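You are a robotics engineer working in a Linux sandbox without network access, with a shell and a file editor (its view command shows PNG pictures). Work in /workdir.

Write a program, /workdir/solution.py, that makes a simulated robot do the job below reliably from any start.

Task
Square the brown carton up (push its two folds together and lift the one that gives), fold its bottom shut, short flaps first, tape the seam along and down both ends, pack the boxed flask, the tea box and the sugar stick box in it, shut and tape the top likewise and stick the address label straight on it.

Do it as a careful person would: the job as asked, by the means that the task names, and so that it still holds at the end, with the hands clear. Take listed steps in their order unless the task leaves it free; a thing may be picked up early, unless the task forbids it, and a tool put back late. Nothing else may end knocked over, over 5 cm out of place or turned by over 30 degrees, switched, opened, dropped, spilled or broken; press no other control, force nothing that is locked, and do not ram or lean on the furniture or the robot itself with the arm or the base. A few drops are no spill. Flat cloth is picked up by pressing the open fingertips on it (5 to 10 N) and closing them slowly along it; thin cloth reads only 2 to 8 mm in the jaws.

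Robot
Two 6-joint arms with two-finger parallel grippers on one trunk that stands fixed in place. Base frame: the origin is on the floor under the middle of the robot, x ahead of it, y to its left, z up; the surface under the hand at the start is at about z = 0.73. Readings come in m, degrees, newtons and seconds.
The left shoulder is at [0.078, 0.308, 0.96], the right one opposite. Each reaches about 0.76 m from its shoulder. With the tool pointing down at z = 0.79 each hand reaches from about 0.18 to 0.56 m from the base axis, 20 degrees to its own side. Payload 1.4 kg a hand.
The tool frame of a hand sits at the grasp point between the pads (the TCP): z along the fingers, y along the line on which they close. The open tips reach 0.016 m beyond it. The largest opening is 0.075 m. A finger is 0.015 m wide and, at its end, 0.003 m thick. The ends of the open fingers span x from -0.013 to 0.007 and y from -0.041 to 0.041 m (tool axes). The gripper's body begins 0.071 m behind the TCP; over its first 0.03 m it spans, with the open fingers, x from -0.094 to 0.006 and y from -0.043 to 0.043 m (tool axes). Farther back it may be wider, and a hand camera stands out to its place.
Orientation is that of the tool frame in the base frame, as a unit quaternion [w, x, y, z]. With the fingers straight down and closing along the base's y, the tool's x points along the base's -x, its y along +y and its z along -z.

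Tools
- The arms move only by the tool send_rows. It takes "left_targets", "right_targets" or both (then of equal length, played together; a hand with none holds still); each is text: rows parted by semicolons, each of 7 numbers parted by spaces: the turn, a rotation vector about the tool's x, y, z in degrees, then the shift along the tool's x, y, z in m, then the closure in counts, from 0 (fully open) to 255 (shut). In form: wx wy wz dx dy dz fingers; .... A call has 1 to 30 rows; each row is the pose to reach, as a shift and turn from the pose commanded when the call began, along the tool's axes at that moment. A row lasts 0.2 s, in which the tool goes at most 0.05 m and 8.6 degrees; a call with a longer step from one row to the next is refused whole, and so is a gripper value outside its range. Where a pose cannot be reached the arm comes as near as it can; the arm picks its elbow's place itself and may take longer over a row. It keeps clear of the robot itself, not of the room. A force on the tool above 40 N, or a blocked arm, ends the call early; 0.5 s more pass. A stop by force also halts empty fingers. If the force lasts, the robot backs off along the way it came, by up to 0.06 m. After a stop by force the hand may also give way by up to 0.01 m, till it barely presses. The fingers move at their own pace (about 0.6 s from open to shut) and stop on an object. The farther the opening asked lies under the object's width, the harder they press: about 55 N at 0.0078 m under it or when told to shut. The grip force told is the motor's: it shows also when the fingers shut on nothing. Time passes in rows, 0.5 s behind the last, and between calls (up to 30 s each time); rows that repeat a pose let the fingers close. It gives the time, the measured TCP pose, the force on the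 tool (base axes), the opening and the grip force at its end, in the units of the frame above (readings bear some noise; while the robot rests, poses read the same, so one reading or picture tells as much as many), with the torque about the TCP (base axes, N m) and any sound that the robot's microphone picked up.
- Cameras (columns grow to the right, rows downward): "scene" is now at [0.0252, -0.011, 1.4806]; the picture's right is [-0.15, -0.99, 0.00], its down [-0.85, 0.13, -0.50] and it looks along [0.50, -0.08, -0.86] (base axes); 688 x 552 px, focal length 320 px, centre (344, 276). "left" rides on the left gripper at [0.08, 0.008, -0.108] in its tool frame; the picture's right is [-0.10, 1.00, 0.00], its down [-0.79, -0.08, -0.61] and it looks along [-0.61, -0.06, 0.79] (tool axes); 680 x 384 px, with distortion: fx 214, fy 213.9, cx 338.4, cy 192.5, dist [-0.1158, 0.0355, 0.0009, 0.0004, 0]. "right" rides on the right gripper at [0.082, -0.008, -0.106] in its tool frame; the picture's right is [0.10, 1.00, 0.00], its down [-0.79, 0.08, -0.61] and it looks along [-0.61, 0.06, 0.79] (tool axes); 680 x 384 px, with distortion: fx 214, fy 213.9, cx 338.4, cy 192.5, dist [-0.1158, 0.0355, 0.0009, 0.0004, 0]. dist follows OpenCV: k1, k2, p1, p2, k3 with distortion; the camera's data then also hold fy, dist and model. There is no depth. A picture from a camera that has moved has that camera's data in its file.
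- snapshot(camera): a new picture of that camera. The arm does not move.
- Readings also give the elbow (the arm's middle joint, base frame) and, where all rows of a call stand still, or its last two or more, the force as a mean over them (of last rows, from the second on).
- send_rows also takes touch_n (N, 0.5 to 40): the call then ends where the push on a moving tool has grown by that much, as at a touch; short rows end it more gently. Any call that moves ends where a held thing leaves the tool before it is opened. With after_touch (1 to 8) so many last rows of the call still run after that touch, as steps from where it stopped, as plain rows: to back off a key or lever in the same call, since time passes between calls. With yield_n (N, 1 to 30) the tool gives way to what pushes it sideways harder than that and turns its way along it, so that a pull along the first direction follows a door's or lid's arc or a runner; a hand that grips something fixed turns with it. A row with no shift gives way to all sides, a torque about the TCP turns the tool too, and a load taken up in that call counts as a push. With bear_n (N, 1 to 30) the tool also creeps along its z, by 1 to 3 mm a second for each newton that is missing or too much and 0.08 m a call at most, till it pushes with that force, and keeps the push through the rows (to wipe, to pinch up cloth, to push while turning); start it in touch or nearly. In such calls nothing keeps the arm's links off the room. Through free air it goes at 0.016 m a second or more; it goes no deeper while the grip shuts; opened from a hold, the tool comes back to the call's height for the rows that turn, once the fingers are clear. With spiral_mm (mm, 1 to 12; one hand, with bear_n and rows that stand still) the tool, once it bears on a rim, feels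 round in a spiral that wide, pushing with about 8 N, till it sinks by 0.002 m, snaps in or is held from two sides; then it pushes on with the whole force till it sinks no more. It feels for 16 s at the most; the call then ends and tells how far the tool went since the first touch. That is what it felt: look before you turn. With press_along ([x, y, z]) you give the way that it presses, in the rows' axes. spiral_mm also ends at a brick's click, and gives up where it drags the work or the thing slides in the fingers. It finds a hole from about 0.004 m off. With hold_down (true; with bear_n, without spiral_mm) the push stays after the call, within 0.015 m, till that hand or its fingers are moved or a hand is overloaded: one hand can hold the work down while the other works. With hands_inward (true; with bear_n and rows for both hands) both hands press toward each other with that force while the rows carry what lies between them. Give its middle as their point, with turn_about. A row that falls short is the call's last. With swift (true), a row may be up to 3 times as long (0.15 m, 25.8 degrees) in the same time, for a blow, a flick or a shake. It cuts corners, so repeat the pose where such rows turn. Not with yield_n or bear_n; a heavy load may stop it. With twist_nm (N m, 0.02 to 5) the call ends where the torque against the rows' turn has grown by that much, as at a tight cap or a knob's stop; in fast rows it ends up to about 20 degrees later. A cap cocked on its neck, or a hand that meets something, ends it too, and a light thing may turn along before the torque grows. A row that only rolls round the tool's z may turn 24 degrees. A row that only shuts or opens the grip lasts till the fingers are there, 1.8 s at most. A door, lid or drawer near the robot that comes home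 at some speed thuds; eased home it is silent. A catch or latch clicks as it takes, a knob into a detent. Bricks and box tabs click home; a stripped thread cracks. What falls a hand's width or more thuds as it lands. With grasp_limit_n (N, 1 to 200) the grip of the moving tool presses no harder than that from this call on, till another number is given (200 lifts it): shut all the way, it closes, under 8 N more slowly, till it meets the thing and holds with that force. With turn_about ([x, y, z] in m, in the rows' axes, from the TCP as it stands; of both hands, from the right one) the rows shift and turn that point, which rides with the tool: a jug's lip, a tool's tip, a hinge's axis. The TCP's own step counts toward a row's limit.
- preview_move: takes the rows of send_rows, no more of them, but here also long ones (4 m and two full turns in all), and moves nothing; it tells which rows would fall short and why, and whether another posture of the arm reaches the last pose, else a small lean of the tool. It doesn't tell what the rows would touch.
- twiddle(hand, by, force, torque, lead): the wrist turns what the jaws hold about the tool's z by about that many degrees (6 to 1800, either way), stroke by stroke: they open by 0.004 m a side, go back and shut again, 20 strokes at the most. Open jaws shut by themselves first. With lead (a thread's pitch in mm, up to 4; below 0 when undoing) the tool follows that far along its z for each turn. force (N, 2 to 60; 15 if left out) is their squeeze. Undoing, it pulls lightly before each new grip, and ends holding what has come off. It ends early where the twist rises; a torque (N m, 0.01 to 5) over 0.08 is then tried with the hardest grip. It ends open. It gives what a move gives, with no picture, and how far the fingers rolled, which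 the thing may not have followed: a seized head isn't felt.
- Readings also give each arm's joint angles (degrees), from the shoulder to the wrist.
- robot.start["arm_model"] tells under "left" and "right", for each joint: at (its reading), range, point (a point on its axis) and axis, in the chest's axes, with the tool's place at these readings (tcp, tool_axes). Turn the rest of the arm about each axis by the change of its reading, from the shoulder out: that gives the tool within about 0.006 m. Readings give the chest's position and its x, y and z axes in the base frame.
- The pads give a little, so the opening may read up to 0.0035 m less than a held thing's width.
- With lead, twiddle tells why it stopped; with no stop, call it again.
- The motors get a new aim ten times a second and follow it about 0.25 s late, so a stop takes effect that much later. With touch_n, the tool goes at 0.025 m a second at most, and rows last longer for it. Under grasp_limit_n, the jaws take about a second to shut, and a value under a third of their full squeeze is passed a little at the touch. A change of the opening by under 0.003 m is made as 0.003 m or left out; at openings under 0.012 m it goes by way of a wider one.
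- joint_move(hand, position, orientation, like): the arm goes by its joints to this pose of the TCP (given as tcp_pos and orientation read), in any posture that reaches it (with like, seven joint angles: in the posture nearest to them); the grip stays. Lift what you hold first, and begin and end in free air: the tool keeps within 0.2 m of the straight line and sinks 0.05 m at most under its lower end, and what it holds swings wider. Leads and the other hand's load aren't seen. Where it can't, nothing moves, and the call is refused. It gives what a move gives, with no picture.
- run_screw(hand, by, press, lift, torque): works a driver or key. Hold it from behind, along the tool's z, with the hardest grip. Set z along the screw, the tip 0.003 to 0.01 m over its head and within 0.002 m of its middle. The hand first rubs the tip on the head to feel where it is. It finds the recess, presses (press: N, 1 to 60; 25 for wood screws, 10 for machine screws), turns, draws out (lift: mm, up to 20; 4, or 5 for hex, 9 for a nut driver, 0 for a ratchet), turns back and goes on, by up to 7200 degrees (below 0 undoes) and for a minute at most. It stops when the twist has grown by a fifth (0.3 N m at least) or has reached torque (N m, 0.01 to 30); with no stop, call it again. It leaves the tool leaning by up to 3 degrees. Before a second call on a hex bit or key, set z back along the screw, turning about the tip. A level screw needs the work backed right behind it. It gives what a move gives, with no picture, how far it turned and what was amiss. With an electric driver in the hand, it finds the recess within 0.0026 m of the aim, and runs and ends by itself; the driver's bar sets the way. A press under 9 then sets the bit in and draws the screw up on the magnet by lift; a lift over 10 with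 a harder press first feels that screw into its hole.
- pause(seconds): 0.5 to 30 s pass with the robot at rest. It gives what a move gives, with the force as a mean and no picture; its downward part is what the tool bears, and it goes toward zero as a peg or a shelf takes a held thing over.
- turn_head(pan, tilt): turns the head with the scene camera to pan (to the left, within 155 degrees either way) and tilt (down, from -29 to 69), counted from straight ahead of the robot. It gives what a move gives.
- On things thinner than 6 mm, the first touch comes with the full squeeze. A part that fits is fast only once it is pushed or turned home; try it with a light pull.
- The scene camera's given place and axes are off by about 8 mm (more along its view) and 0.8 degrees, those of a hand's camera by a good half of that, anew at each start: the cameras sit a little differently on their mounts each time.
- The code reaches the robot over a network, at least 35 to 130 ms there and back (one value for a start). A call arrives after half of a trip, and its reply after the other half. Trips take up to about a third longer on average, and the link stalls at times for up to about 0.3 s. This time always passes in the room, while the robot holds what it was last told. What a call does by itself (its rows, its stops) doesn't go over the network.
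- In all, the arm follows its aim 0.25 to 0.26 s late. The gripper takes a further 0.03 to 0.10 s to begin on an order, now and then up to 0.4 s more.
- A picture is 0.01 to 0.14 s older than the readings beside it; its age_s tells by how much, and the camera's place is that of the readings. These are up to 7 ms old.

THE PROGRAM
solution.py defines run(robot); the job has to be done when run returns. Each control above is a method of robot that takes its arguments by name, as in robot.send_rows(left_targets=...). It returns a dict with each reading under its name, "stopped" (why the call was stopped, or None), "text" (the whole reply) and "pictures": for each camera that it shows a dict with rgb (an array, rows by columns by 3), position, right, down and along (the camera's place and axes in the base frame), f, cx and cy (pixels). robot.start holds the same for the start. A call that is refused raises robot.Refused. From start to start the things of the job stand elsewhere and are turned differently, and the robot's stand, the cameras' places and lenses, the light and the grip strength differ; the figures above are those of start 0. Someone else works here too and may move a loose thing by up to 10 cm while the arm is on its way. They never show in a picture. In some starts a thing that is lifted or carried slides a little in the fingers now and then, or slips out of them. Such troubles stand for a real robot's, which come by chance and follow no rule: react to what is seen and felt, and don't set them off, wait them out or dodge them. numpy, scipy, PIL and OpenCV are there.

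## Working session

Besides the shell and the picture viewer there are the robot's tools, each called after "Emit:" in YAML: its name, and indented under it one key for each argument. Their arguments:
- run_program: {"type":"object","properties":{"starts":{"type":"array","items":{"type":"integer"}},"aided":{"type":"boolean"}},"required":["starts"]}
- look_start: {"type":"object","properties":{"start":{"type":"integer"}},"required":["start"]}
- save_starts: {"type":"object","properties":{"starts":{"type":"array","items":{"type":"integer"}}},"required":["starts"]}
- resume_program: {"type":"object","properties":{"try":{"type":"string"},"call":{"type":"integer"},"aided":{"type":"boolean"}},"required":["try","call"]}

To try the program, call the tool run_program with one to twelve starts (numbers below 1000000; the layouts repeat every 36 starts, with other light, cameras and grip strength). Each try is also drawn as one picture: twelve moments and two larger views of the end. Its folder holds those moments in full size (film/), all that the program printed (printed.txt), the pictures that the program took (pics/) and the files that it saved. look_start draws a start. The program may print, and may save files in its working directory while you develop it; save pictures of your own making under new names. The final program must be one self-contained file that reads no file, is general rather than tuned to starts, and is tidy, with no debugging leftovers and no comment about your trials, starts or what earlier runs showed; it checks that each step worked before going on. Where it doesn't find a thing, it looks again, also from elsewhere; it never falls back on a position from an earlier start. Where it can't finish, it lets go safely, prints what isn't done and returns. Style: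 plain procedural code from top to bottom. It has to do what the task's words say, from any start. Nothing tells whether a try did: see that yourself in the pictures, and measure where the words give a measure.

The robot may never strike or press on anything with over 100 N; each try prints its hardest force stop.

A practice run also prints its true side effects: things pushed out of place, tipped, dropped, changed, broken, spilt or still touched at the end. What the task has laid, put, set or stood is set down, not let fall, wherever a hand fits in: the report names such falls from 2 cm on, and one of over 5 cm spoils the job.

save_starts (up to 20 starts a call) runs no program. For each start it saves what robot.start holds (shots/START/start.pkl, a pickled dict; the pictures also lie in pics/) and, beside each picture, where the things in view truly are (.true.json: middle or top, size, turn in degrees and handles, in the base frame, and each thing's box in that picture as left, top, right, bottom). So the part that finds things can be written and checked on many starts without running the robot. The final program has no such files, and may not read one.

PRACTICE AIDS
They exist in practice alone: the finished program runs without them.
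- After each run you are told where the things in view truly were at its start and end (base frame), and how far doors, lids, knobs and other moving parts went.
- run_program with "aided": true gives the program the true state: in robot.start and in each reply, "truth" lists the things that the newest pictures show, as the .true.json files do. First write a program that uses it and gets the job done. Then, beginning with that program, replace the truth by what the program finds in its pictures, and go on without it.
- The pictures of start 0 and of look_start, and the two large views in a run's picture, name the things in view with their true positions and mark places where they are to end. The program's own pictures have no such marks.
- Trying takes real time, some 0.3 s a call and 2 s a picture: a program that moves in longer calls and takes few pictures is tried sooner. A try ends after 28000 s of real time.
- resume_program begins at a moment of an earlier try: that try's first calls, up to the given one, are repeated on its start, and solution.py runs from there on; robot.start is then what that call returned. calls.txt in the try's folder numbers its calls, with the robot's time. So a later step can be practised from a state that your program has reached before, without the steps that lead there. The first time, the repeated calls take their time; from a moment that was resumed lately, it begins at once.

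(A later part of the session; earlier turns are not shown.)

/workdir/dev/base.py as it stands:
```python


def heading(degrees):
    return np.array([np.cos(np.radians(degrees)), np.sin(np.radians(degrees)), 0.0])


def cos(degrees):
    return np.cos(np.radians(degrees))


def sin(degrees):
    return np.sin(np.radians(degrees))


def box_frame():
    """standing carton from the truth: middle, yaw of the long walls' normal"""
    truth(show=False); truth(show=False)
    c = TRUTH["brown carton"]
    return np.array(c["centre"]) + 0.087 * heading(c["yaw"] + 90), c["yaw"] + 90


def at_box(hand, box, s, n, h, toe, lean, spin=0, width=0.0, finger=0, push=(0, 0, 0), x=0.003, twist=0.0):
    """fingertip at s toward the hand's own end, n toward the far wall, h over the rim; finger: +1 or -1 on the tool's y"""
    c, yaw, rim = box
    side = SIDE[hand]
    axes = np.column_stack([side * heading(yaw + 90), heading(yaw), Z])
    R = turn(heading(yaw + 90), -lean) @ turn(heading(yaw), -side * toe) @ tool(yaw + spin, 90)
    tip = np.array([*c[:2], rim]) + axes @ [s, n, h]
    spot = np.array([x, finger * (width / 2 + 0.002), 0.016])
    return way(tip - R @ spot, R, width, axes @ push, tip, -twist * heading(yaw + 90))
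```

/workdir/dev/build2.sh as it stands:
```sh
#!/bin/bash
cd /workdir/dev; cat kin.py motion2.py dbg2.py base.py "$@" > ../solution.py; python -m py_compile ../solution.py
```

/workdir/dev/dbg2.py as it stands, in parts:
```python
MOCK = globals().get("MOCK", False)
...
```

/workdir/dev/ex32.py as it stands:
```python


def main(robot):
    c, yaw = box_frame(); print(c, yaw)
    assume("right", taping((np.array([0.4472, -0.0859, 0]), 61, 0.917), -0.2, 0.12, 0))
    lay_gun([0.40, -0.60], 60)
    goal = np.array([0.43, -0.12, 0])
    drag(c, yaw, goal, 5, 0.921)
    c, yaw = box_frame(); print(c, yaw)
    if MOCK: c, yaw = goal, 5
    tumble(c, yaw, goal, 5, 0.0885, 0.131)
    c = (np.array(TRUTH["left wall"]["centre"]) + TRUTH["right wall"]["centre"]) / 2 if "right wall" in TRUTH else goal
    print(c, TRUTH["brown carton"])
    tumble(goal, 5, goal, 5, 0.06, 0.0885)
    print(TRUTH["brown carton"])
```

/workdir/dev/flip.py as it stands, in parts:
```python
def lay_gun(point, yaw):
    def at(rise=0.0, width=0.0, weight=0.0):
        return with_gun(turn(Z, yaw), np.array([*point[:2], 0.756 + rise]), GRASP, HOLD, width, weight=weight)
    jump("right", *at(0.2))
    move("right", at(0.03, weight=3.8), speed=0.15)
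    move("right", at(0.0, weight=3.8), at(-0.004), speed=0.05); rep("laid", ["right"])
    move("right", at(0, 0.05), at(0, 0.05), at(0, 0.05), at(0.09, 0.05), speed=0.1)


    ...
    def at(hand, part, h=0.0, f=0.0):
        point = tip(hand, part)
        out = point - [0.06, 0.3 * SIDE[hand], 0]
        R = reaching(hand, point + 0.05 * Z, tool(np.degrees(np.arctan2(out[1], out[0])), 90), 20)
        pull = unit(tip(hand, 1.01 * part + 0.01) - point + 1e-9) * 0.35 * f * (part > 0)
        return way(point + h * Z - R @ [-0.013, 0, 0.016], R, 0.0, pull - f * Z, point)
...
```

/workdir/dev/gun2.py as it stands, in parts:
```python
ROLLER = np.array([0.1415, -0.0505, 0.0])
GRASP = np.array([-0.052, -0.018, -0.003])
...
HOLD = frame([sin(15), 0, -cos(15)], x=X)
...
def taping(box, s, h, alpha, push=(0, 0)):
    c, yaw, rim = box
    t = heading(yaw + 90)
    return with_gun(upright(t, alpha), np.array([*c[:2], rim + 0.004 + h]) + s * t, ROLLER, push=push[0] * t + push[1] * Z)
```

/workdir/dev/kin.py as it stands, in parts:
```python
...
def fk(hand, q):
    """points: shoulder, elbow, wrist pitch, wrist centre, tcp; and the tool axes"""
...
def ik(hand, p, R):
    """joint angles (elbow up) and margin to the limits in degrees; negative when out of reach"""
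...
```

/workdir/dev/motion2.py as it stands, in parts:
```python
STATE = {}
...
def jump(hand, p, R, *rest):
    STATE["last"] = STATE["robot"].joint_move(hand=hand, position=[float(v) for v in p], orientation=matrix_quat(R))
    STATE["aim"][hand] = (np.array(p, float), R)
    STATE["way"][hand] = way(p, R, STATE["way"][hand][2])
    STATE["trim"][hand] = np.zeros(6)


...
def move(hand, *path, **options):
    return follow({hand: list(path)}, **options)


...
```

```bash
cd /workdir/dev; cat steps.py steps2.py steps3.py steps4.py steps5.py; cat ex25.py ex29.py ex30.py ex31.py; cat motion.py | head -120
```

```text
def heading(degrees):
    return np.array([np.cos(np.radians(degrees)), np.sin(np.radians(degrees)), 0.0])


def shift_item(name, x, y, yaw):
    t = TRUTH[name]
    c = np.array(t["centre"]); length, width, height = t["size"]
    c[2] = 0.73 + max(0.022, height - 0.02)
    goal = np.array([x, y, c[2]])
    best = max((min(ik("left", c, tool(a, 90 - b))[1], ik("left", c + 0.08 * Z, tool(a, 90 - b))[1], ik("left", goal + 0.08 * Z, tool(yaw, 90 - b))[1], 15) - 0.1 * abs(b - 10), a, b)
               for a in (t["yaw"], t["yaw"] + 180) for b in range(-10, 50, 5))
    R, Rg = tool(best[1], 90 - best[2]), tool(yaw, 90 - best[2])
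    jump("left", c + 0.08 * Z, R)
    move("left", (c + 0.04 * Z, R, counts(width + 0.02)), (c, R), speed=0.1)
    move("left", (c, R, 255), grasp_limit_n=12)
    rep("grip " + name, ["left"])
    move("left", (c + 0.075 * Z, R), (goal + 0.075 * Z, Rg)); rep("carry", ["left"])
    move("left", (goal - 0.002 * Z, Rg), speed=0.08)
    move("left", (goal, Rg, counts(width + 0.02)))
    move("left", (goal + 0.08 * Z, Rg))


def drag(x, y, yaw):
    c = TRUTH["brown carton"]
    a = c["yaw"] + 90
    p = np.array(c["centre"]) - 0.04 * heading(a + 90); p[2] = 0.744 + 0.015
    g = np.array([x, y, p[2]]) - 0.04 * heading(yaw + 90)
    R, Rg = tool(a, 75), tool(yaw, 75)
    jump("right", p + 0.06 * Z, R)
    move("right", (p + 0.01 * Z, R, 0), leaning("right", p, R, -5 * Z), speed=0.08); rep("press", ["right"])
    d = unit(g - p)
    move("right", leaning("right", g, Rg, -5 * Z + 2.5 * d), speed=0.08, spin=20); rep("dragged", ["right"])
    move("right", (pose("right")[0] + 0.08 * Z, Rg))


def square(top=118):
    c = TRUTH["brown carton"]
    u = turn(Z, c["yaw"] + 90) @ X; v = np.cross(Z, u)
    fl = np.array(c["centre"]) + 0.12 * v; fl[2] = 0.73
    fr = fl - 0.41 * v
    down = turn(v, -20) @ frame(-Z, x=-u)
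    RL = turn(u, -47) @ down; RR = turn(u, 45) @ down
    tipl = np.array([0, 0, 0.016]); tipr = np.array([0, -0.039, 0.016])
    pl = fl + 0.018 * v - RL @ tipl
    pr = fr - 0.02 * v - RR @ tipr
    jump("left", pl + 0.1 * Z, RL); jump("right", pr + 0.1 * Z, RR)
    follow({"left": [(pl + 0.02 * Z, RL, 255)], "right": [(pr + 0.02 * Z, RR, 0)]}, grasp_limit_n=200)
    follow({"left": [(pl - 0.006 * Z, RL)], "right": [(pr - 0.006 * Z, RR)]}, speed=0.03); rep("touch"); print(pl, pr)
    pl[2] = pose("left")[0][2]; pr[2] = pose("right")[0][2]
    follow({"left": [leaning("left", pl - 0.018 * v, RL, -4 * v - 2 * Z)], "right": [leaning("right", pr + 0.02 * v, RR, 4 * v - 1 * Z)]}, speed=0.04); rep("push"); truth()
    pl = pose("left")[0]; pr = pose("right")[0]
    def fold(a):
        return 0.17 * ((1 - np.cos(np.radians(a))) * v + np.sin(np.radians(a)) * Z)
    lift = 0.41 * ((1 - np.cos(np.radians(15))) * v + np.sin(np.radians(15)) * Z)
    d = unit(0.41 * v - lift)
    for f in (4, 7, 10, 13):
        follow({"left": [leaning("left", pl, RL, -f * v - 2 * Z)], "right": [leaning("right", pr + lift, RR, f * d + 0.7 * Z)]}, speed=0.06); rep("f %d" % f); truth()
    for a in (55, 75, 90, 105, top):
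        d = unit(0.41 * v - fold(a))
        follow({"left": [leaning("left", pl, RL, -3 * v - 2 * Z)], "right": [leaning("right", pr + fold(a), RR, 3.5 * d)]}, speed=0.06); rep("arc %d" % a); truth()
    p = pose("right")[0]
    move("right", (p - 0.06 * v + 0.01 * Z, RR), (p - 0.16 * v + 0.04 * Z, RR), speed=0.06); truth()
    move("left", (pl + 0.04 * v + 0.02 * Z, RL), (pl + 0.1 * v + 0.12 * Z, RL)); truth()



def cos(degrees):
    return np.cos(np.radians(degrees))


def sin(degrees):
    return np.sin(np.radians(degrees))


def square2(top=145):
    c = TRUTH["brown carton"]
    u = turn(Z, c["yaw"] + 90) @ X; v = np.cross(Z, u)
    fl = np.array(c["centre"]) + 0.12 * v; fl[2] = 0.73
    fr = fl - 0.41 * v
    RL = turn(u, -47) @ turn(v, -20) @ frame(-Z, x=-u)
    pl = fl + 0.018 * v - RL @ [0, 0, 0.016]
    spot = np.array([0, 0.007, 0.006])
    def axes(lean):
        return turn(u, -lean) @ turn(v, -np.interp(lean, [20, 40], [8, 22])) @ frame(-Z, x=-u)
    def right(length, tilt, lean, push):
        C = A + length * (-cos(tilt) * v + sin(tilt) * Z)
        return leaning("right", C - axes(lean) @ spot, axes(lean), push, C)
    def along(tilt):
        return cos(tilt) * v - sin(tilt) * Z
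    RR = axes(-15)
    pr = fr - 0.02 * v - RR @ [0, 0, 0.016]
    jump("left", pl + 0.1 * Z, RL); jump("right", pr + 0.1 * Z, RR)
    follow({"left": [(pl + 0.02 * Z, RL, 255)], "right": [(pr + 0.02 * Z, RR, 255)]}, grasp_limit_n=200)
    follow({"left": [(pl - 0.006 * Z, RL)], "right": [(pr - 0.004 * Z, RR)]}, speed=0.03); rep("touch")
    pl[2] = pose("left")[0][2]; pr[2] = pose("right")[0][2]
    follow({"left": [leaning("left", pl - 0.018 * v, RL, -4 * v - 4 * Z)], "right": [leaning("right", pr + 0.02 * v, RR, 6 * v - 1 * Z)]}, speed=0.04); rep("push")
    pl = pose("left")[0]; p, R = pose("right")
    A = p + R @ spot + 0.41 * v
    follow({"left": [leaning("left", pl, RL, -4 * v - 4 * Z)], "right": [right(0.41, t, 1.2 * t - 15, 6 * along(t) + 0.4 * Z) for t in (5, 10, 15, 20, 25, 30)]}, speed=0.1); rep("tilt", ["right"]); truth()
    for f in (12, 16, 19, 22, 25, 28, 31):
        follow({"left": [leaning("left", pl, RL, -0.3 * f * v - (3 + 0.2 * f) * Z)] * 4, "right": [right(0.41, 30, 21, f * along(30) + 0.4 * Z)] * 4}, speed=0.08)
        p, R = pose("right")
        span = np.linalg.norm(p + R @ spot - A)
        print("f", f, round(span, 3), force("right").round())
        if span < 0.39:
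            break
    def arc(a):
        x, z = 0.237 + 0.167 * cos(a), 0.167 * sin(a)
        tilt = np.degrees(np.arctan2(z, x))
        return right(np.hypot(x, z), tilt, np.interp(a, [70, 105, 125], [15, 33, 40]), 3 * along(np.interp(a, [90, 120], [tilt, 85])))
    for a in (75, 90, 105):
        follow({"left": [leaning("left", pl, RL, -2 * v - 3 * Z)], "right": [arc(a)]}, speed=0.06); truth()
    move("left", (pl + 0.06 * v + 0.03 * Z, RL), (pl + 0.2 * v + 0.15 * Z, RL)); truth()
    for a in range(115, top + 1, 10):
        move("right", arc(a), speed=0.06); truth()
    move("right", *[arc(a) for a in range(top, 80, -10)], speed=0.06); truth()
    p, R = pose("right")
    move("right", (p - 0.05 * v + 0.04 * Z, R), speed=0.06); truth()


def carton_frame():
    truth(show=False)
    c = TRUTH["brown carton"]
    return np.array(c["centre"]), c["yaw"]


def tumble(start, yaw, goal, goal_yaw, long_half, high_half, toe=45, p0=22):
    """start, goal: centre over the table; long_half: half extent away from the robot at the start"""
    def at(hand, k, gap, rise, f):
        s = SIDE[hand]
        a = yaw + (goal_yaw - yaw) * k / 90
        v = heading(a + 90)
        R = turn(Z, a) @ turn(Y, p0 + k - 90) @ turn(X, -s * toe) @ np.diag([-1.0, 1, -1])
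        c = np.array([*(np.array(start[:2]) + (np.array(goal[:2]) - start[:2]) * k / 90), 0.73 + long_half * sin(k) + high_half * cos(k) + rise])
        tip = c + s * (0.1235 + gap) * v
        return leaning(hand, tip - 0.016 * R[:, 2], R, -s * f * v + (0.4 * Z if rise > 0 else 0 * Z), tip) + (255,)
    for hand in HANDS:
        p, R, _ = at(hand, 0, 0.04, 0, 0)
        jump(hand, p + 0.1 * Z, R)
    follow({h: [at(h, 0, 0.04, 0, 0), at(h, 0, 0.01, 0, 0)] for h in HANDS}, speed=0.12)
    follow({h: [at(h, 0, 0, 0, 6)] for h in HANDS}, speed=0.05); rep("squeeze"); truth()
    follow({h: [at(h, k, 0, 0.015, 6) for k in (0, 15, 30, 45)] for h in HANDS}, speed=0.08, spin=25); truth()
    follow({h: [at(h, k, 0, 0.015, 6) for k in (60, 75, 90)] + [at(h, 90, 0, -0.004, 6)] for h in HANDS}, speed=0.08, spin=25); rep("down"); truth()
    follow({h: [at(h, 90, 0.0, 0, 0), at(h, 90, 0.04, 0, 0)] for h in HANDS}, speed=0.08); truth()


def stand(start, yaw, goal, goal_yaw, far=0.189, grip=15):
    """pinch the upper near flap of the lying carton and stand it up; start, goal: middle of the walls"""
    foot0 = np.array([*start[:2], 0.73]) + (far - 0.052) * heading(yaw)
    foot1 = np.array([*goal[:2], 0.73]) - 0.087 * heading(goal_yaw)
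    def at(k, pitch, flap, part, rise=0.0, back=0.0, width=0.0):
        a = yaw + (goal_yaw - yaw) * part
        hinge = far * (sin(k) * Z - cos(k) * X) + 0.173 * (cos(k) * Z + sin(k) * X)
        p = foot0 + (foot1 - foot0) * part + rise * Z + turn(Z, a) @ (hinge + (0.07 + back) * (sin(flap) * Z - cos(flap) * X))
        return leaning("right", p, tool(a, pitch, -90), (0.5 * Z if k > 0 else 0 * Z)) + (counts(width),)
    jump("right", *at(0, 22, 0, 0, 0.13, 0.05)[:2])
    move("right", at(0, 22, 0, 0, 0, 0.05, 0.06), at(0, 22, 0, 0, 0, 0, 0.06), speed=0.1)
    move("right", at(0, 22, 0, 0), grasp_limit_n=grip)
    move("right", at(22, 22, 22, 0, 0.004), at(40, 40, 40, 0.4, 0.012), at(55, 55, 55, 0.8, 0.012), at(68, 68, 68, 1, 0.008), speed=0.12, spin=30)
    move("right", *[at(k, 70, 70, 1, -0.002) for k in (70, 78)], speed=0.06, spin=25); truth()
    move("right", at(78, 70, 72, 1, 0, 0, 0.02), at(78, 70, 72, 1, 0, 0, 0.02), at(84, 68, 84, 1, 0, 0, 0.03), at(90, 66, 92, 1, 0, 0, 0.04), at(90, 66, 86, 1, 0, 0, 0.075),
         at(90, 56, 88, 1, 0, 0.05, 0.075), speed=0.06); truth()


def box_frame():
    """standing carton from the truth: middle, yaw of the long walls' normal"""
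    truth(show=False); truth(show=False)
    c = TRUTH["brown carton"]
    m = (np.array(TRUTH["left wall"]["centre"]) + TRUTH["right wall"]["centre"]) / 2
    return m, c["yaw"] + 90


FACES = {"back": ([-0.013, 0, 0.016], [0.707, 0, 0.707]), "front": ([0.007, 0, 0.016], [0, 0, 1]),
         "plus": ([-0.003, 0.003, 0.016], [0, -0.37, 0.93]), "minus": ([-0.003, -0.003, 0.016], [0, 0.37, 0.93])}


def fold(hand, hinge, out, axes, face, top, press=6, watch=(), first=True):
    corner, side = FACES[face]
    def at(phi, f, clear=0.0):
        R = axes(phi)
        d = R @ side
        flap = sin(phi) * out - cos(phi) * Z
        if d @ (cos(phi) * out + sin(phi) * Z) < 0:
            d = flap
        edge = hinge - 0.083 * flap + 0.003 * (cos(phi) * out + sin(phi) * Z)
        tip = edge + np.interp(phi, [45, 80], [0.03, 0.014]) * d + clear * Z
        lean = np.interp(phi, [0, 60, 90, 125], [15, 15, 0, -15])
        return leaning(hand, tip - R @ corner, R, -f * (cos(lean) * Z + sin(lean) * out), tip) + (255,)
    if first:
        jump(hand, *at(0, 0, 0.04)[:2])
    move(hand, at(0, 0, 0.04), at(0, 0), speed=0.05, grasp_limit_n=200)
    last = 0
    for stop in tuple(watch) + (top,):
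        move(hand, *[at(phi, press) for phi in np.linspace(last, stop, int((stop - last) / 12) + 2)], speed=0.05); rep(str(stop), [hand]); truth()
        last = stop
    move(hand, *([at(90, 0, 0.01)] if top > 90 else []), at(75, 0, 0.03), at(40, 0, 0.06), speed=0.08); truth()


def short_flaps(c, yaw, goal, goal_yaw, rim, lean=20, shift=-0.02):
    """c: middle; yaw: heading of the long walls' normal"""
    def at(hand, c, yaw, out, up, width, push=(0, 0), toe=0, inner=False):
        s = SIDE[hand]
        u, t = heading(yaw), s * heading(yaw + 90)
        R = turn(u, s * toe) @ tool(yaw, 90 - lean)
        tip = np.array([*c[:2], rim + up]) + (0.1218 + out) * t + shift * u
        spot = np.array([0, -s * 0.041 if inner else 0, 0.016])
        return leaning(hand, tip - R @ spot, R, push[0] * t + push[1] * Z, tip) + (counts(width),)
    def both(*ways, **options):
        return follow({h: [way(h) for way in ways] for h in HANDS}, **options)
    for h in HANDS:
        jump(h, *at(h, c, yaw, 0, 0.115, 0.06)[:2])
    both(lambda h: at(h, c, yaw, 0, 0.11, 0.06), lambda h: at(h, c, yaw, 0, 0.06, 0.06), speed=0.08)
    both(lambda h: at(h, c, yaw, 0, 0.06, 0), grasp_limit_n=15)
    both(lambda h: at(h, goal, goal_yaw, 0, 0.062, 0, (5, 0.3)), speed=0.05); rep("pull"); truth()
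    c, yaw = goal, goal_yaw
    both(lambda h: at(h, c, yaw, 0, 0.062, 0), lambda h: at(h, c, yaw, 0, 0.062, 0.04), lambda h: at(h, c, yaw, 0, 0.105, 0.04), speed=0.08); truth()
    def arc(phi, r, f=3):
        return lambda h: at(h, c, yaw, 0.004 * cos(phi) - r * sin(phi), r * cos(phi) + 0.004 * sin(phi), 0.075, (-f * cos(phi), -f * sin(phi)), inner=True)
    both(lambda h: at(h, c, yaw, 0.02, 0.105, 0.075, inner=True), lambda h: at(h, c, yaw, 0.02, 0.068, 0.075, inner=True), speed=0.1)
    both(*[arc(phi, 0.068) for phi in (0, 15, 30)], speed=0.05); rep("30"); truth()
    both(arc(45, 0.068), arc(60, 0.063), arc(75, 0.056), arc(90, 0.052), speed=0.05); rep("90"); truth()
    both(arc(115, 0.054), speed=0.05); rep("115"); truth()
    both(lambda h: at(h, c, yaw, -0.004, -0.022, 0, (0, -3)), grasp_limit_n=25); rep("pinch"); truth()
    both(lambda h: at(h, c, yaw, -0.004, -0.022, 0.06), lambda h: at(h, c, yaw, -0.004, -0.022, 0.06), lambda h: at(h, c, yaw, 0, 0.11, 0.06), speed=0.06); truth()


def reaching(hand, tip, R0, spot=(0, 0, 0), least=0, margin=7, toward=None):
    """R0 leaned away from the shoulder just as far as the arm needs it"""
    out = tip - [0.06, 0.3 * SIDE[hand], 0] if toward is None else toward
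    best = None
    for lean in range(least, 75):
        R = turn(np.cross(out, Z), lean) @ R0
        p = tip - R @ np.asarray(spot, float)
        m = ik(hand, p, R)[1]
        if m >= margin:
            return p, R
        if best is None or m > best[0]:
            best = (m, p, R)
    return best[1:]


def steer(c, yaw, goal, goal_yaw, rim):
    """left hand takes the far long flap and moves the carton"""
    def at(c, yaw, up, width, lean=None):
        tip = np.array([*c[:2], rim + up]) + 0.0868 * heading(yaw) + 0.06 * heading(yaw + 90)
        if lean is None:
            return reaching("left", tip, tool(yaw - 90, 90), toward=heading(yaw - 90), least=45) + (counts(width),)
        return tip, tool(yaw - 90, 90 - lean), counts(width)
    jump("left", *at(c, yaw, 0.125, 0.06)[:2])
    low = at(c, yaw, 0.06, 0.06)
    lean = np.degrees(np.arccos(-low[1][2, 2])); print("lean", lean)
    move("left", at(c, yaw, 0.115, 0.06), low, speed=0.08)
    move("left", at(c, yaw, 0.06, 0, lean), grasp_limit_n=30)
    move("left", *[at(c[:2] + (goal - c[:2]) * f, yaw + (goal_yaw - yaw) * f, 0.062, 0, lean) for f in (0.25, 0.5, 0.75, 1)], speed=0.06, spin=20); rep("steered", ["left"])
    move("left", at(goal, goal_yaw, 0.06, 0.06, lean), at(goal, goal_yaw, 0.06, 0.06, lean), at(goal, goal_yaw, 0.06, 0.06, lean), at(goal, goal_yaw, 0.125, 0.06), speed=0.08); truth()


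def long_flaps(c, yaw, rim, toe=25):
    def at(hand, out, up, push=(0, 0)):
        s = SIDE[hand]
        n = s * heading(yaw)
        tip = np.array([*c[:2], rim + up]) + (0.085 + out) * n
        if hand == "left":
            R = turn(heading(yaw - 90), -toe) @ tool(yaw - 90, 38)
        else:
            R = tool(yaw, 55)
        return leaning(hand, tip - R @ [0, 0, 0.016], R, push[0] * n + push[1] * Z, tip) + (255,)
    def both(*ways, **options):
        return follow({h: [way(h) for way in ways] for h in HANDS}, **options)
    def arc(phi, r, f=3.5):
        return lambda h: at(h, 0.008 * cos(phi) - r * sin(phi), r * cos(phi) + 0.008 * sin(phi), (-f * cos(phi), -f * sin(phi)))
    for h in HANDS:
        jump(h, *at(h, 0.05, 0.125)[:2])
    both(lambda h: at(h, 0.04, 0.062), lambda h: at(h, 0.015, 0.062), speed=0.08, grasp_limit_n=200); truth()
    both(*[arc(phi, 0.062) for phi in (0, 15, 30)], speed=0.05); rep("30"); truth()
    both(arc(45, 0.062), arc(60, 0.062, 4), speed=0.05); rep("60"); truth()
    both(arc(75, 0.062, 5), arc(90, 0.062, 6), speed=0.05); rep("90"); truth()
    both(arc(90, 0.062, 10), speed=0.05); rep("90"); truth()
    both(arc(60, 0.062, 0), arc(30, 0.062, 0), lambda h: at(h, 0.02, 0.11), speed=0.08); truth()


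def main(robot):
    c, yaw = box_frame(); print(c, yaw)
    box = (c, yaw, 0.917)
    assume("left", rolled(box, -1, 77)); assume("right", press(box, 0.022, 0.006, 8))
    move("right", press(box, 0.022, 0.03, 2), at_box("right", box, 0.1, 0, 0.13, 20, 25, -90, 0.075), speed=0.08)
    robot.turn_head(pan=-25, tilt=55)
    TRUTH.setdefault("red tape gun", {'centre': [0.531, -0.549, 0.759], 'yaw': 14.0, 'tilt': 0})
    p, a = gun_truth()
    shift_gun(p, a, [0.40, -0.55], 65)
    goal = np.array([0.44, -0.10, 0])
    move("left", *[rolled((c + (goal - c) * f, yaw + (55 - yaw) * f, 0.917), -1, 77, down=2) for f in np.linspace(0.1, 1, 10)], speed=0.06, spin=20); rep("steered", ["left"])
    p, a = gun_truth()
    if MOCK: p, a = [0.40, -0.55], 65
    take_gun(p, a)
    robot.turn_head(pan=-10, tilt=58)
    c, yaw = box_frame(); print(c, yaw)
    if MOCK: c, yaw = goal, 55
    box = (c, yaw, 0.917)
    move("right", taping(box, -0.24, 0.0, 0), taping(box, -0.17, -0.06, 0), speed=0.15); rep("before", ["right"])
    gun_truth(); truth("right"); truth("left")


def main(robot):
    c, yaw = box_frame(); print(c, yaw)
    box = (c, yaw, 0.917)
    T = lambda *a: taping(box, *a)
    assume("left", straddle(box, 0.004, 15)); assume("right", T(-0.17, -0.06, 0))
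    def roller():
        p, R = pose("right"); G = R @ HOLD.T; r = p + G @ (ROLLER - GRASP) - [*c[:2], 0.921]
        return np.array([r @ heading(yaw + 90), r @ heading(yaw), r[2]])
    def show(tag, cam="left"):
        print(tag, roller().round(3), force("right").round(), STATE["last"].get("heard", ""))
        if cam: truth(cam)
    move("right", T(-0.15, -0.06, 0), speed=0.04); trim("right"); show("before")
    follow({"right": [T(-0.1355, -0.06, 0), T(-0.1355, -0.06, 0, (6, 0))], "left": [straddle(box, 0.004, 15), straddle(box, 0.004, 16, 0, 2)]}, speed=0.04); show("wall", None)
    wall = roller()[0]
    move("right", T(wall, -0.005, 3, (5, 1.5)), speed=0.04); show("up")
    h = -0.005
    while h < 0.04 and roller()[0] < wall + 0.014:
        h += 0.004
        move("right", T(wall, h, 6, (4, 1.5)), speed=0.04); show("step %.3f" % h, None)
    s, _, top = roller()
    show("over")
    move("right", T(s + 0.002, top, 8, (2, -7)), speed=0.06); show("landed")
    top = roller()[2]
    move("right", T(-0.02, top, 8, (1.5, -8)), speed=0.04); show("along")
    move("left", straddle(box, 0.004, 0), straddle(box, 0.04, 0, 0.02), at_box("left", box, 0.1, 0.14, 0.06, 45, 0, -90, 0), speed=0.1); show("left out", "scene")
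    move("right", T(0.04, top, 25, (1.5, -8)), T(0.105, top, 42, (1.5, -8)), speed=0.04); show("along", "scene")


def main(robot):
    c, yaw = box_frame(); print(c, yaw)
    box = (c, yaw, 0.917)
    side = [0.0]
    T = lambda *a: taping((c + side[0] * heading(yaw), yaw, 0.917), *a)
    assume("right", T(0.004, 0.01, 8, (1.5, -9)))
    def roller():
        p, R = pose("right"); G = R @ HOLD.T; r = p + G @ (ROLLER - GRASP) - [*c[:2], 0.921]
        return np.array([r @ heading(yaw + 90), r @ heading(yaw), r[2]])
    def show(tag, cam=None):
        print(tag, roller().round(3), force("right").round(), STATE["last"].get("heard", ""))
        side[0] -= 0.6 * roller()[1]
        if cam: truth(cam)
    move("right", T(0.0, 0.01, 8, (0, -6)), speed=0.04); show("start")
    for s in (-0.04, -0.08, -0.1):
        move("right", T(s, 0.01, 8, (0, -6)), speed=0.05); show("back")
    for s, a in ((-0.05, 8), (0, 15), (0.05, 28), (0.1, 42)):
        move("right", T(s, 0.01, a, (1, -6)), speed=0.06); show("along", "scene" if s == 0 else None)
    move("left", steady(box, 0.06), steady(box, 0.01), speed=0.1)
    move("left", steady(box, 0, 20), speed=0.08); rep("steady", ["left"]); truth()
    move("right", T(0.115, 0.01, 45, (1, -4)), speed=0.05); show("edge")
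    move("right", T(0.125, 0.012, 45), T(0.142, 0.008, 45), T(0.142, -0.015, 45), speed=0.05); show("round")
    follow({"right": [T(0.1355, -0.015, 45, (-6, 0))], "left": [steady(box, 0, 20, 1)]}, speed=0.05); show("wall", "scene")
    move("right", T(0.1355, -0.055, 45, (-6, -1)), speed=0.04); show("down", "scene")
    move("right", T(0.1355, -0.055, 25, (-6, 0)), speed=0.04); show("tilt")
    move("right", T(0.14, -0.055, 30), T(0.17, -0.03, 40), T(0.17, 0.04, 40), speed=0.06); show("away")
    move("left", steady(box, 0, 0), steady(box, 0.06), speed=0.08)
    move("right", T(0.1, 0.08, 20), T(-0.25, 0.08, 0), speed=0.15); show("clear", "scene")


def main(robot):
    c, yaw = box_frame(); print(c, yaw)
    box = (c, yaw, 0.917)
    side = [-0.006]
    T = lambda *a: taping((c + side[0] * heading(yaw), yaw, 0.917), *a)
    assume("right", T(0.1, 0.01, 42, (1, -6)))
    def roller():
        p, R = pose("right"); G = R @ HOLD.T; r = p + G @ (ROLLER - GRASP) - [*c[:2], 0.921]
        return np.array([r @ heading(yaw + 90), r @ heading(yaw), r[2]])
    def show(tag, cam=None):
        print(tag, roller().round(3), force("right").round(), STATE["last"].get("heard", ""))
        side[0] -= 0.6 * roller()[1]
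        if cam: truth(cam)
    move("left", steady(box, 0.04), steady(box, 0.01), speed=0.1)
    move("left", steady(box, 0, 15), speed=0.08); rep("steady", ["left"]); truth()
    s = 0.1
    while s < 0.17 and roller()[2] > -0.005:
        s += 0.01
        move("right", T(s, 0.01, 45, (1, -5)), speed=0.05); show("edge")
    move("right", T(0.138, -0.025, 45), T(0.1355, -0.025, 45, (-6, 0)), speed=0.05); show("wall", "scene")
    move("right", T(0.1355, -0.008, 45, (-6, 0)), speed=0.04); show("up")
    move("right", T(0.1355, -0.06, 45, (-6, -1)), speed=0.04); show("down", "scene")
    move("right", T(0.1355, -0.06, 25, (-6, 0)), speed=0.04); show("tilt")
    move("right", T(0.14, -0.055, 30), T(0.17, -0.03, 40), T(0.17, 0.04, 40), speed=0.06); show("away")
    move("left", steady(box, 0, 0), steady(box, 0.04), at_box("left", box, 0.1, 0.16, 0.06, 45, 0, -90, 0), speed=0.1)
    move("right", T(0.1, 0.1, 20), T(-0.2, 0.12, 0), speed=0.15); show("clear", "scene")

STATE = {}
LOG = []
HANDS = ("left", "right")


class Trouble(Exception):
    pass


def tool(yaw, pitch, roll=0.0):
    return turn(Z, yaw) @ turn(Y, pitch - 90) @ np.diag([-1.0, 1, -1]) @ turn(Z, roll)


def begin(robot):
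    STATE.update(robot=robot, last=robot.start, aim={}, grip={})
    for hand in HANDS:
        STATE["aim"][hand] = pose(hand)
        STATE["grip"][hand] = 0 if robot.start[hand + "_opening"] > 0.072 else 255


def pose(hand):
    last = STATE["last"]
    return np.array(last[hand + "_tcp_pos"]), quat_matrix(last[hand + "_orientation"])


def force(hand):
    return np.array(STATE["last"][hand + "_wrist_force"])


def opening(hand):
    return STATE["last"][hand + "_opening"]


def counts(width):
    return int(round(np.clip(255 * (1 - width / 0.075), 0, 255)))


def rotvec(m):
    return np.degrees(Rot.from_matrix(m).as_rotvec())


def jump(hand, p, R):
    STATE["last"] = STATE["robot"].joint_move(hand=hand, position=[float(v) for v in p], orientation=matrix_quat(R))
    STATE["aim"][hand] = (np.array(p, float), R)


def follow(paths, speed=0.2, spin=40.0, **options):
    """paths: for each hand a list of (position, axes[, grip]); lists are played together."""
    rows = {hand: [] for hand in paths}
    now = {hand: STATE["aim"][hand] + (STATE["grip"][hand],) for hand in paths}
    for k in range(max(len(path) for path in paths.values())):
        goal, n = {}, 1
        for hand, path in paths.items():
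            way = path[min(k, len(path) - 1)]
            goal[hand] = (np.asarray(way[0], float), way[1], way[2] if len(way) > 2 else now[hand][2])
            far = np.linalg.norm(goal[hand][0] - now[hand][0]) / (0.2 * speed)
            wide = np.linalg.norm(rotvec(now[hand][1].T @ way[1])) / (0.2 * spin)
            n = max(n, int(np.ceil(max(far, wide) - 1e-6)))
        for hand in paths:
            (p0, R0, _), (p1, R1, grip) = now[hand], goal[hand]
            w = Rot.from_matrix(R0.T @ R1).as_rotvec()
            for i in range(1, n + 1):
                rows[hand].append((p0 + (p1 - p0) * i / n, R0 @ Rot.from_rotvec(w * i / n).as_matrix(), grip))
        now = goal
    total = len(rows[next(iter(rows))])
    for hand in rows:
        worst = min((ik(hand, p, R)[1], i) for i, (p, R, _) in enumerate(rows[hand]))
        if worst[0] < 0:
            print("REACH", hand, worst, total, rows[hand][worst[1]][0], ik(hand, *rows[hand][worst[1]][:2])[0])
    size = int(np.ceil(total / np.ceil(total / 30)))
    for first in range(0, total, size):
        texts = {}
        for hand in rows:
            p0, R0 = STATE["aim"][hand]
            texts[hand + "_targets"] = "; ".join(
                "%.3f %.3f %.3f %.5f %.5f %.5f %d" % (*rotvec(R0.T @ R), *(R0.T @ (p - p0)), grip)
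                for p, R, grip in rows[hand][first:first + size])
        reply = STATE["last"] = STATE["robot"].send_rows(**texts, **options)
        for hand in rows:
            p, R, STATE["grip"][hand] = rows[hand][first:first + size][-1]
            STATE["aim"][hand] = pose(hand) if reply["stopped"] else (p, R)
        LOG.append(({k: v for k, v in reply.items() if k not in ("pictures", "truth", "text")}, dict(STATE["aim"])))
        if reply["stopped"]:
            print("STOP", reply["stopped"])
            return reply["stopped"]
    return None


def move(hand, *path, **options):
    return follow({hand: list(path)}, **options)


def set_grip(hand, grip, **options):
    p, R = STATE["aim"][hand]
    return move(hand, (p, R, grip), **options)
```

```bash
cd /workdir; ls runs/066_start22 runs/066_start22/pics | head -60; ls runs/067_start22; cat dev/cam.py dev/mont.py dev/coll.py
```

```text
runs/066_start22:
calls.txt
film
film.png
log.pkl
pics
printed.txt
solution.py

runs/066_start22/pics:
249_scene.json
249_scene.png
250_scene.json
250_scene.png
253_scene.json
253_scene.png
259_scene.json
259_scene.png
262_scene.json
262_scene.png
268_scene.json
268_scene.png
calls.txt
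film
film.png
log.pkl
pics
printed.txt
solution.py
import json, numpy as np, cv2
def load(f):
    c = json.load(open(f.replace('.png', '.json')))
    c = {k: (np.array(v) if isinstance(v, list) else v) for k, v in c.items()}
    c['rgb'] = cv2.imread(f)[:, :, ::-1].copy()
    return c
def project(c, P):
    d = np.asarray(P, float) - c['position']
    z = d @ c['along']; x = d @ c['right'] / z; y = d @ c['down'] / z
    if 'dist' in c:
        k1, k2, p1, p2, _ = c['dist']; r = x*x + y*y; k = 1 + k1*r + k2*r*r
        x, y = x*k + 2*p1*x*y + p2*(r + 2*x*x), y*k + p1*(r + 2*y*y) + 2*p2*x*y
    return np.stack([c['cx'] + c['f']*x, c['cy'] + c.get('fy', c['f'])*y], -1)
def ray(c, uv):
    uv = np.asarray(uv, float).reshape(-1, 1, 2)
    K = np.array([[c['f'], 0, c['cx']], [0, c.get('fy', c['f']), c['cy']], [0, 0, 1]])
    n = cv2.undistortPoints(uv, K, np.array(c.get('dist', np.zeros(5)), float)).reshape(-1, 2)
    return c['along'] + n[:, :1]*c['right'] + n[:, 1:]*c['down']
def onz(c, uv, z):
    d = ray(c, uv); return c['position'] + d*((z - c['position'][2])/d[:, 2:])
def rect(c, o, u, v, ur, vr, res):
    a, b = np.meshgrid(np.arange(ur[0], ur[1], res), np.arange(vr[1], vr[0], -res))
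    P = np.asarray(o) + a[..., None]*u + b[..., None]*v
    m = project(c, P).astype(np.float32)
    return cv2.remap(c['rgb'], m[..., 0], m[..., 1], cv2.INTER_CUBIC)
#!/usr/bin/env python3
"""mont.py out cols scale [crop=x0,y0,x1,y1] files..."""
import sys, os
from PIL import Image, ImageDraw
out, cols, scale = sys.argv[1], int(sys.argv[2]), float(sys.argv[3])
fs = sys.argv[4:]; crop = None; ims = []
for f in fs:
    if f.startswith('crop='):
        crop = tuple(map(int, f[5:].split(','))) if f[5:] else None; continue
    im = Image.open(f).convert('RGB')
    if crop: im = im.crop(crop)
    im = im.resize((int(im.width*scale), int(im.height*scale)), Image.LANCZOS)
    ImageDraw.Draw(im).text((3, 3), os.path.basename(f), fill=(255, 0, 0)); ims.append(im)
w, h = max(i.width for i in ims), max(i.height for i in ims)
W = Image.new('RGB', (w*min(cols, len(ims)), h*((len(ims)+cols-1)//cols)))
for i, im in enumerate(ims): W.paste(im, (i % cols*w, i//cols*h))
W.save('/workdir/v/'+out+'.png'); print(W.size)
exec(open('/workdir/dev/kin.py').read()); exec(open('/workdir/dev/motion2.py').read()); exec(open('/workdir/dev/base.py').read()); exec(open('/workdir/dev/gun2.py').read())
HAND = np.array([[0,0,0.008,0.012],[-0.012,0,-0.015,0.02],[-0.02,0,-0.04,0.028],[-0.055,0,-0.045,0.025],[-0.015,0.025,-0.08,0.025],[-0.015,-0.025,-0.08,0.025],[-0.072,0.025,-0.08,0.025],[-0.072,-0.025,-0.08,0.025],
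  [-0.044,0,-0.12,0.038],[-0.044,0,-0.165,0.04],[0.08,0,-0.108,0.022],[0.035,0,-0.11,0.015]])
GUN = np.array([[0.1415,-0.0505,0.015,0.016],[0.1415,-0.0505,-0.015,0.016],[0.11,-0.03,0,0.032],[0.033,0.0075,0,0.06],[-0.04,-0.018,0,0.018],[-0.08,-0.018,0,0.018],[-0.11,-0.018,0,0.018],[-0.14,-0.018,0,0.018]])
def balls(hand, p, R):
    q, m = ik(hand, p, R)
    pts = fk(hand, q)[0]
    out = [np.c_[p + HAND[:, :3] @ R.T, HAND[:, 3]]]
    for a, b, n in ((0, 1, 6), (1, 2, 7), (2, 3, 3)):
        out.append(np.c_[np.linspace(pts[a], pts[b], n), np.full(n, 0.04)])
    return np.vstack(out), m
def gun_balls(w):
    G = w[1] @ HOLD.T; o = w[0] - G @ GRASP
    return np.c_[o + GUN[:, :3] @ G.T, GUN[:, 3]]
def gap(A, B):
    return (np.linalg.norm(A[:, None, :3] - B[None, :, :3], axis=2) - A[:, None, 3] - B[None, :, 3]).min()
```

View /workdir/start0/pics/000_scene.png

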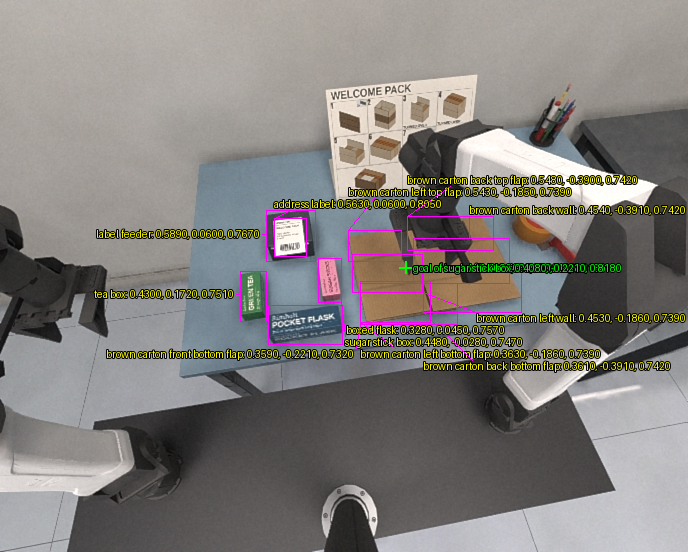

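```bash
cd /workdir/dev; python - <<'E'
import re
s=open('flip.py').read()
s=s.replace('''    jump("right", *at(0.2))
    move("right", at(0.03, weight=3.8), speed=0.15)''','''    jump("right", *at(0.13))
    move("right", at(0.03, weight=3.8), speed=0.15)''')
open('flip.py','w').write(s)
s=open('ex32.py').read()
s=s.replace('''    lay_gun([0.40, -0.60], 60)''','''    move("right", taping((np.array([0.4472, -0.0859, 0]), 61, 0.917), -0.3, 0.06, 0))
    lay_gun([0.40, -0.56], 60)''')
open('ex32.py','w').write(s)
E
./build2.sh hold.py gun2.py flip.py ex32.py; python mock.py ../runs/066_start22
```

```text
dry run ok
```

Emit:
resume_program:
  try: "066_start22"
  call: 219
  aided: true

```text
start 22: the program crashed; ended at 296 s after 4 calls; force stops 0; side effects: wp gun is still touched; picture: runs/068_start22/film.png
truly, at the start (base frame, m): brown carton middle [0.445, -0.163, 0.732], turned -85.0 degrees; boxed flask middle [0.38, 0.192, 0.757], turned -95.0 degrees; brown carton inside top [0.401, -0.167, 0.818], turned -85.0 degrees; tea box middle [0.498, 0.166, 0.751], turned -114.0 degrees; sugar stick box middle [0.627, 0.003, 0.747], turned 144.0 degrees; address label middle [0.614, 0.207, 0.805], turned -104.0 degrees; brown carton left bottom flap middle [0.353, -0.136, 0.739], turned to 0.0 degrees (shut 90.0, open 0.0); brown carton front bottom flap middle [0.352, -0.171, 0.732], turned to 0.0 degrees (shut 90.0, open 0.0); brown carton left wall middle [0.442, -0.128, 0.739], turned to 2.0 degrees (shut 90.0, open 0.0); brown carton back bottom flap middle [0.366, -0.34, 0.742], turned to 0.0 degrees (shut 90.0, open 0.0); brown carton left top flap middle [0.532, -0.12, 0.739], turned to 0.0 degrees (shut 90.0, open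 0.0); brown carton back wall middle [0.459, -0.332, 0.742], turned to 178.0 degrees (shut 90.0, open 0.0); brown carton front top flap middle [0.539, -0.155, 0.732], turned to 0.0 degrees (shut 90.0, open 0.0); brown carton back top flap middle [0.553, -0.324, 0.742], turned to 0.0 degrees (shut 90.0, open 0.0)
truly, at the end (base frame, m): brown carton middle [0.425, -0.172, 0.866], turned -26.0 degrees; boxed flask middle [0.392, 0.387, 0.757], turned 174.0 degrees; brown carton inside top [0.463, -0.094, 0.911], turned -26.0 degrees; tea box middle [0.491, 0.168, 0.751], turned -120.0 degrees; sugar stick box middle [0.491, 0.302, 0.747], turned 177.0 degrees; address label middle [0.608, 0.232, 0.805], turned -118.0 degrees; red tape gun middle [0.659, -0.247, 1.055], turned -177.0 degrees; brown carton back bottom flap middle [0.487, -0.057, 0.917], turned to 89.6 degrees (shut 90.0, open 0.0); brown carton left bottom flap middle [0.394, -0.062, 0.913], turned to 89.9 degrees (shut 90.0, open 0.0); brown carton back wall middle [0.506, -0.018, 0.866], turned to 92.0 degrees (shut 90.0, open 0.0); brown carton left wall middle [0.356, -0.042, 0.866], turned to 88.0 degrees (shut 90.0, open 0.0); brown carton right bottom flap middle [0.537, -0.128, 0.913], turned to 89.9 degrees (shut 90.0, open 0.0); brown carton front bottom flap middle [0.444, -0.133, 0.917], turned to 90.2 degrees (shut 90.0, open 0.0); brown carton back top flap middle [0.506, -0.018, 0.773], turned to 0.2 degrees (shut 90.0, open 0.0); brown carton right wall middle [0.575, -0.148, 0.866], turned to 88.0 degrees (shut 90.0, open 0.0); brown carton left top flap middle [0.356, -0.042, 0.777], turned to 0.0 degrees (shut 90.0, open 0.0)
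truly, parts that move: brown carton left bottom flap turns from 90 (shut) to 0 (open) degrees: 0 at the start, 0 to 89.9 on the way, 89.9 at the end; brown carton front bottom flap turns from 90 (shut) to 0 (open) degrees: 0 at the start, 0 to 90.2 on the way, 90.2 at the end; brown carton left wall turns from 90 (shut) to 0 (open) degrees: 2 at the start, 2 to 88 on the way, 88 at the end; brown carton back bottom flap turns from 90 (shut) to 0 (open) degrees: 0 at the start, 0 to 89.6 on the way, 89.6 at the end; brown carton left top flap turns from 90 (shut) to 0 (open) degrees: 0 at the start, 0 to 0 on the way, 0 at the end; brown carton back wall turns from 90 (shut) to 0 (open) degrees: 178 at the start, 92 to 178 on the way, 92 at the end; brown carton front top flap turns from 90 (shut) to 0 (open) degrees: 0 at the start, 0 to 0.2 on the way, 0.2 at the end; brown carton back top flap turns from 90 (shut) to 0 (open) degrees: 0 at the start, 0 to 0.2 on the way, 0.2 at the end
[ 0.4631 -0.0938  0.866 ] 64.0
Traceback (most recent call last):
  File "solution.py", line 260, in run
    main(robot)
    ~~~~^^^^^^^
  File "solution.py", line 457, in main
    lay_gun([0.40, -0.56], 60)
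    ~~~~~~~^^^^^^^^^^^^^^^^^^^
  File "solution.py", line 403, in lay_gun
    jump("right", *at(0.13))
    ~~~~^^^^^^^^^^^^^^^^^^^^
  File "solution.py", line 159, in jump
    STATE["last"] = STATE["robot"].joint_move(hand=hand, position=[float(v) for v in p], orientation=matrix_quat(R))
                    ~~~~~~~~~~~~~~~~~~~~~~~~~^^^^^^^^^^^^^^^^^^^^^^^^^^^^^^^^^^^^^^^^^^^^^^^^^^^^^^^^^^^^^^^^^^^^^^^
Refused: it found no way there; nothing moved
```

```bash
cd /workdir/dev; cat >> motion2.py <<'E'


def arc(hand, start, end, parts=12):
    """Ways from one way to another along the straight line between their joint angles."""
    q0, q1 = ik(hand, *start[:2])[0], ik(hand, *end[:2])[0]
    ways = []
    for part in np.linspace(0, 1, parts + 1)[1:-1]:
        points, R = fk(hand, q0 + (q1 - q0) * part)
        ways.append((points[-1], R, start[2], start[3] + (end[3] - start[3]) * part))
    return ways + [end]


def glide(hand, *path, **options):
    ways = [STATE["way"][hand]]
    for end in path:
        ways += arc(hand, ways[-1], end)
    return move(hand, *ways[1:], **options)
E
python - <<'E'
s=open('flip.py').read()
s=s.replace('''    jump("right", *at(0.13))
    move("right", at(0.03, weight=3.8), speed=0.15)''','''    for w in arc("right", STATE["way"]["right"], at(0.13, weight=3.8)):
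        G = w[1] @ HOLD.T; print("REACH?" if MOCK else "", w[0], w[0] + G @ (ROLLER - GRASP), ik("right", *w[:2])[0].round())
    glide("right", at(0.13, weight=3.8))
    move("right", at(0.03, weight=3.8), speed=0.15)''')
open('flip.py','w').write(s)
E
./build2.sh hold.py gun2.py flip.py ex32.py; python mock.py ../runs/066_start22
```

```text
REACH? [ 0.6399 -0.2708  1.0874] [ 0.5729 -0.2413  0.9053] [-10.  56.  18.  56.  30. -24.]
REACH? [ 0.6328 -0.3079  1.0646] [ 0.537  -0.255   0.9017] [-14.  55.  23.  58.  35. -15.]
REACH? [ 0.6218 -0.3432  1.0431] [ 0.5078 -0.2623  0.9053] [-17.  54.  27.  59.  39.  -7.]
REACH? [ 0.6073 -0.3765  1.0228] [ 0.4874 -0.2658  0.9137] [-21.  53.  32.  60.  43.   2.]
REACH? [ 0.5898 -0.4077  1.0036] [ 0.4767 -0.2683  0.9244] [-24.  52.  37.  62.  47.  11.]
REACH? [ 0.5697 -0.4368  0.9851] [ 0.475  -0.2725  0.9347] [-28.  51.  41.  63.  51.  19.]
REACH? [ 0.5472 -0.4637  0.9674] [ 0.481  -0.2807  0.9422] [-31.  50.  46.  65.  55.  28.]
REACH? [ 0.5223 -0.4882  0.9501] [ 0.4922 -0.2944  0.945 ] [-35.  49.  50.  66.  59.  36.]
REACH? [ 0.4952 -0.5104  0.9333] [ 0.5054 -0.3146  0.9415] [-38.  48.  55.  68.  63.  45.]
REACH? [ 0.4657 -0.5299  0.917 ] [ 0.5174 -0.3411  0.931 ] [-41.  46.  59.  69.  68.  54.]
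REACH? [ 0.434  -0.5465  0.9011] [ 0.5248 -0.373   0.9133] [-45.  45.  64.  70.  72.  62.]
REACH? [ 0.4   -0.56   0.886] [ 0.5249 -0.4087  0.889 ] [-48.  44.  69.  72.  76.  71.]
```

```bash
cd /workdir/dev; cat ex32.py | head -12; python - <<'E'
exec(open('coll.py').read())
for s,h in ((-0.2,0.12),(-0.3,0.06),(-0.17,-0.06),(-0.2,0.03)):
    w=taping((np.array([0.4472, -0.0859, 0]), 61, 0.917), s, h, 0)
    print(w[0], ik("right",*w[:2]))
E
cat ../runs/068_start22/calls.txt | tail -8
```

```text
def main(robot):
    c, yaw = box_frame(); print(c, yaw)
    assume("right", taping((np.array([0.4472, -0.0859, 0]), 61, 0.917), -0.2, 0.12, 0))
    move("right", taping((np.array([0.4472, -0.0859, 0]), 61, 0.917), -0.3, 0.06, 0))
    lay_gun([0.40, -0.56], 60)
    goal = np.array([0.43, -0.12, 0])
    drag(c, yaw, goal, 5, 0.921)
    c, yaw = box_frame(); print(c, yaw)
    if MOCK: c, yaw = goal, 5
    tumble(c, yaw, goal, 5, 0.0885, 0.131)
[ 0.652  -0.196   1.2345] (array([ -2.9223,  47.6432,  13.7608,  59.9602,  29.8198, -27.8716]), np.float64(-75.31518445461194))
[ 0.7395 -0.2445  1.1745] (array([ -7.0432,  57.1567,  13.7608,  54.7087,  26.3805, -32.7002]), np.float64(-116.4708127886307))
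[ 0.6258 -0.1815  1.0545] (array([ -1.3912,  36.5729,  66.0376,  17.4254,  31.1364, -26.3304]), np.float64(29.136439332815))
[ 0.652  -0.196   1.1445] (array([ -2.9223,  54.7833,  13.7608,  52.8201,  29.8198, -27.8716]), np.float64(-18.827445527727637))
215 281.8 s send_rows
216 285.8 s send_rows
217 289.9 s send_rows
218 293.9 s send_rows
219 294.0 s snapshot
220 294.1 s snapshot
221 294.2 s snapshot
222 295.5 s send_rows
```

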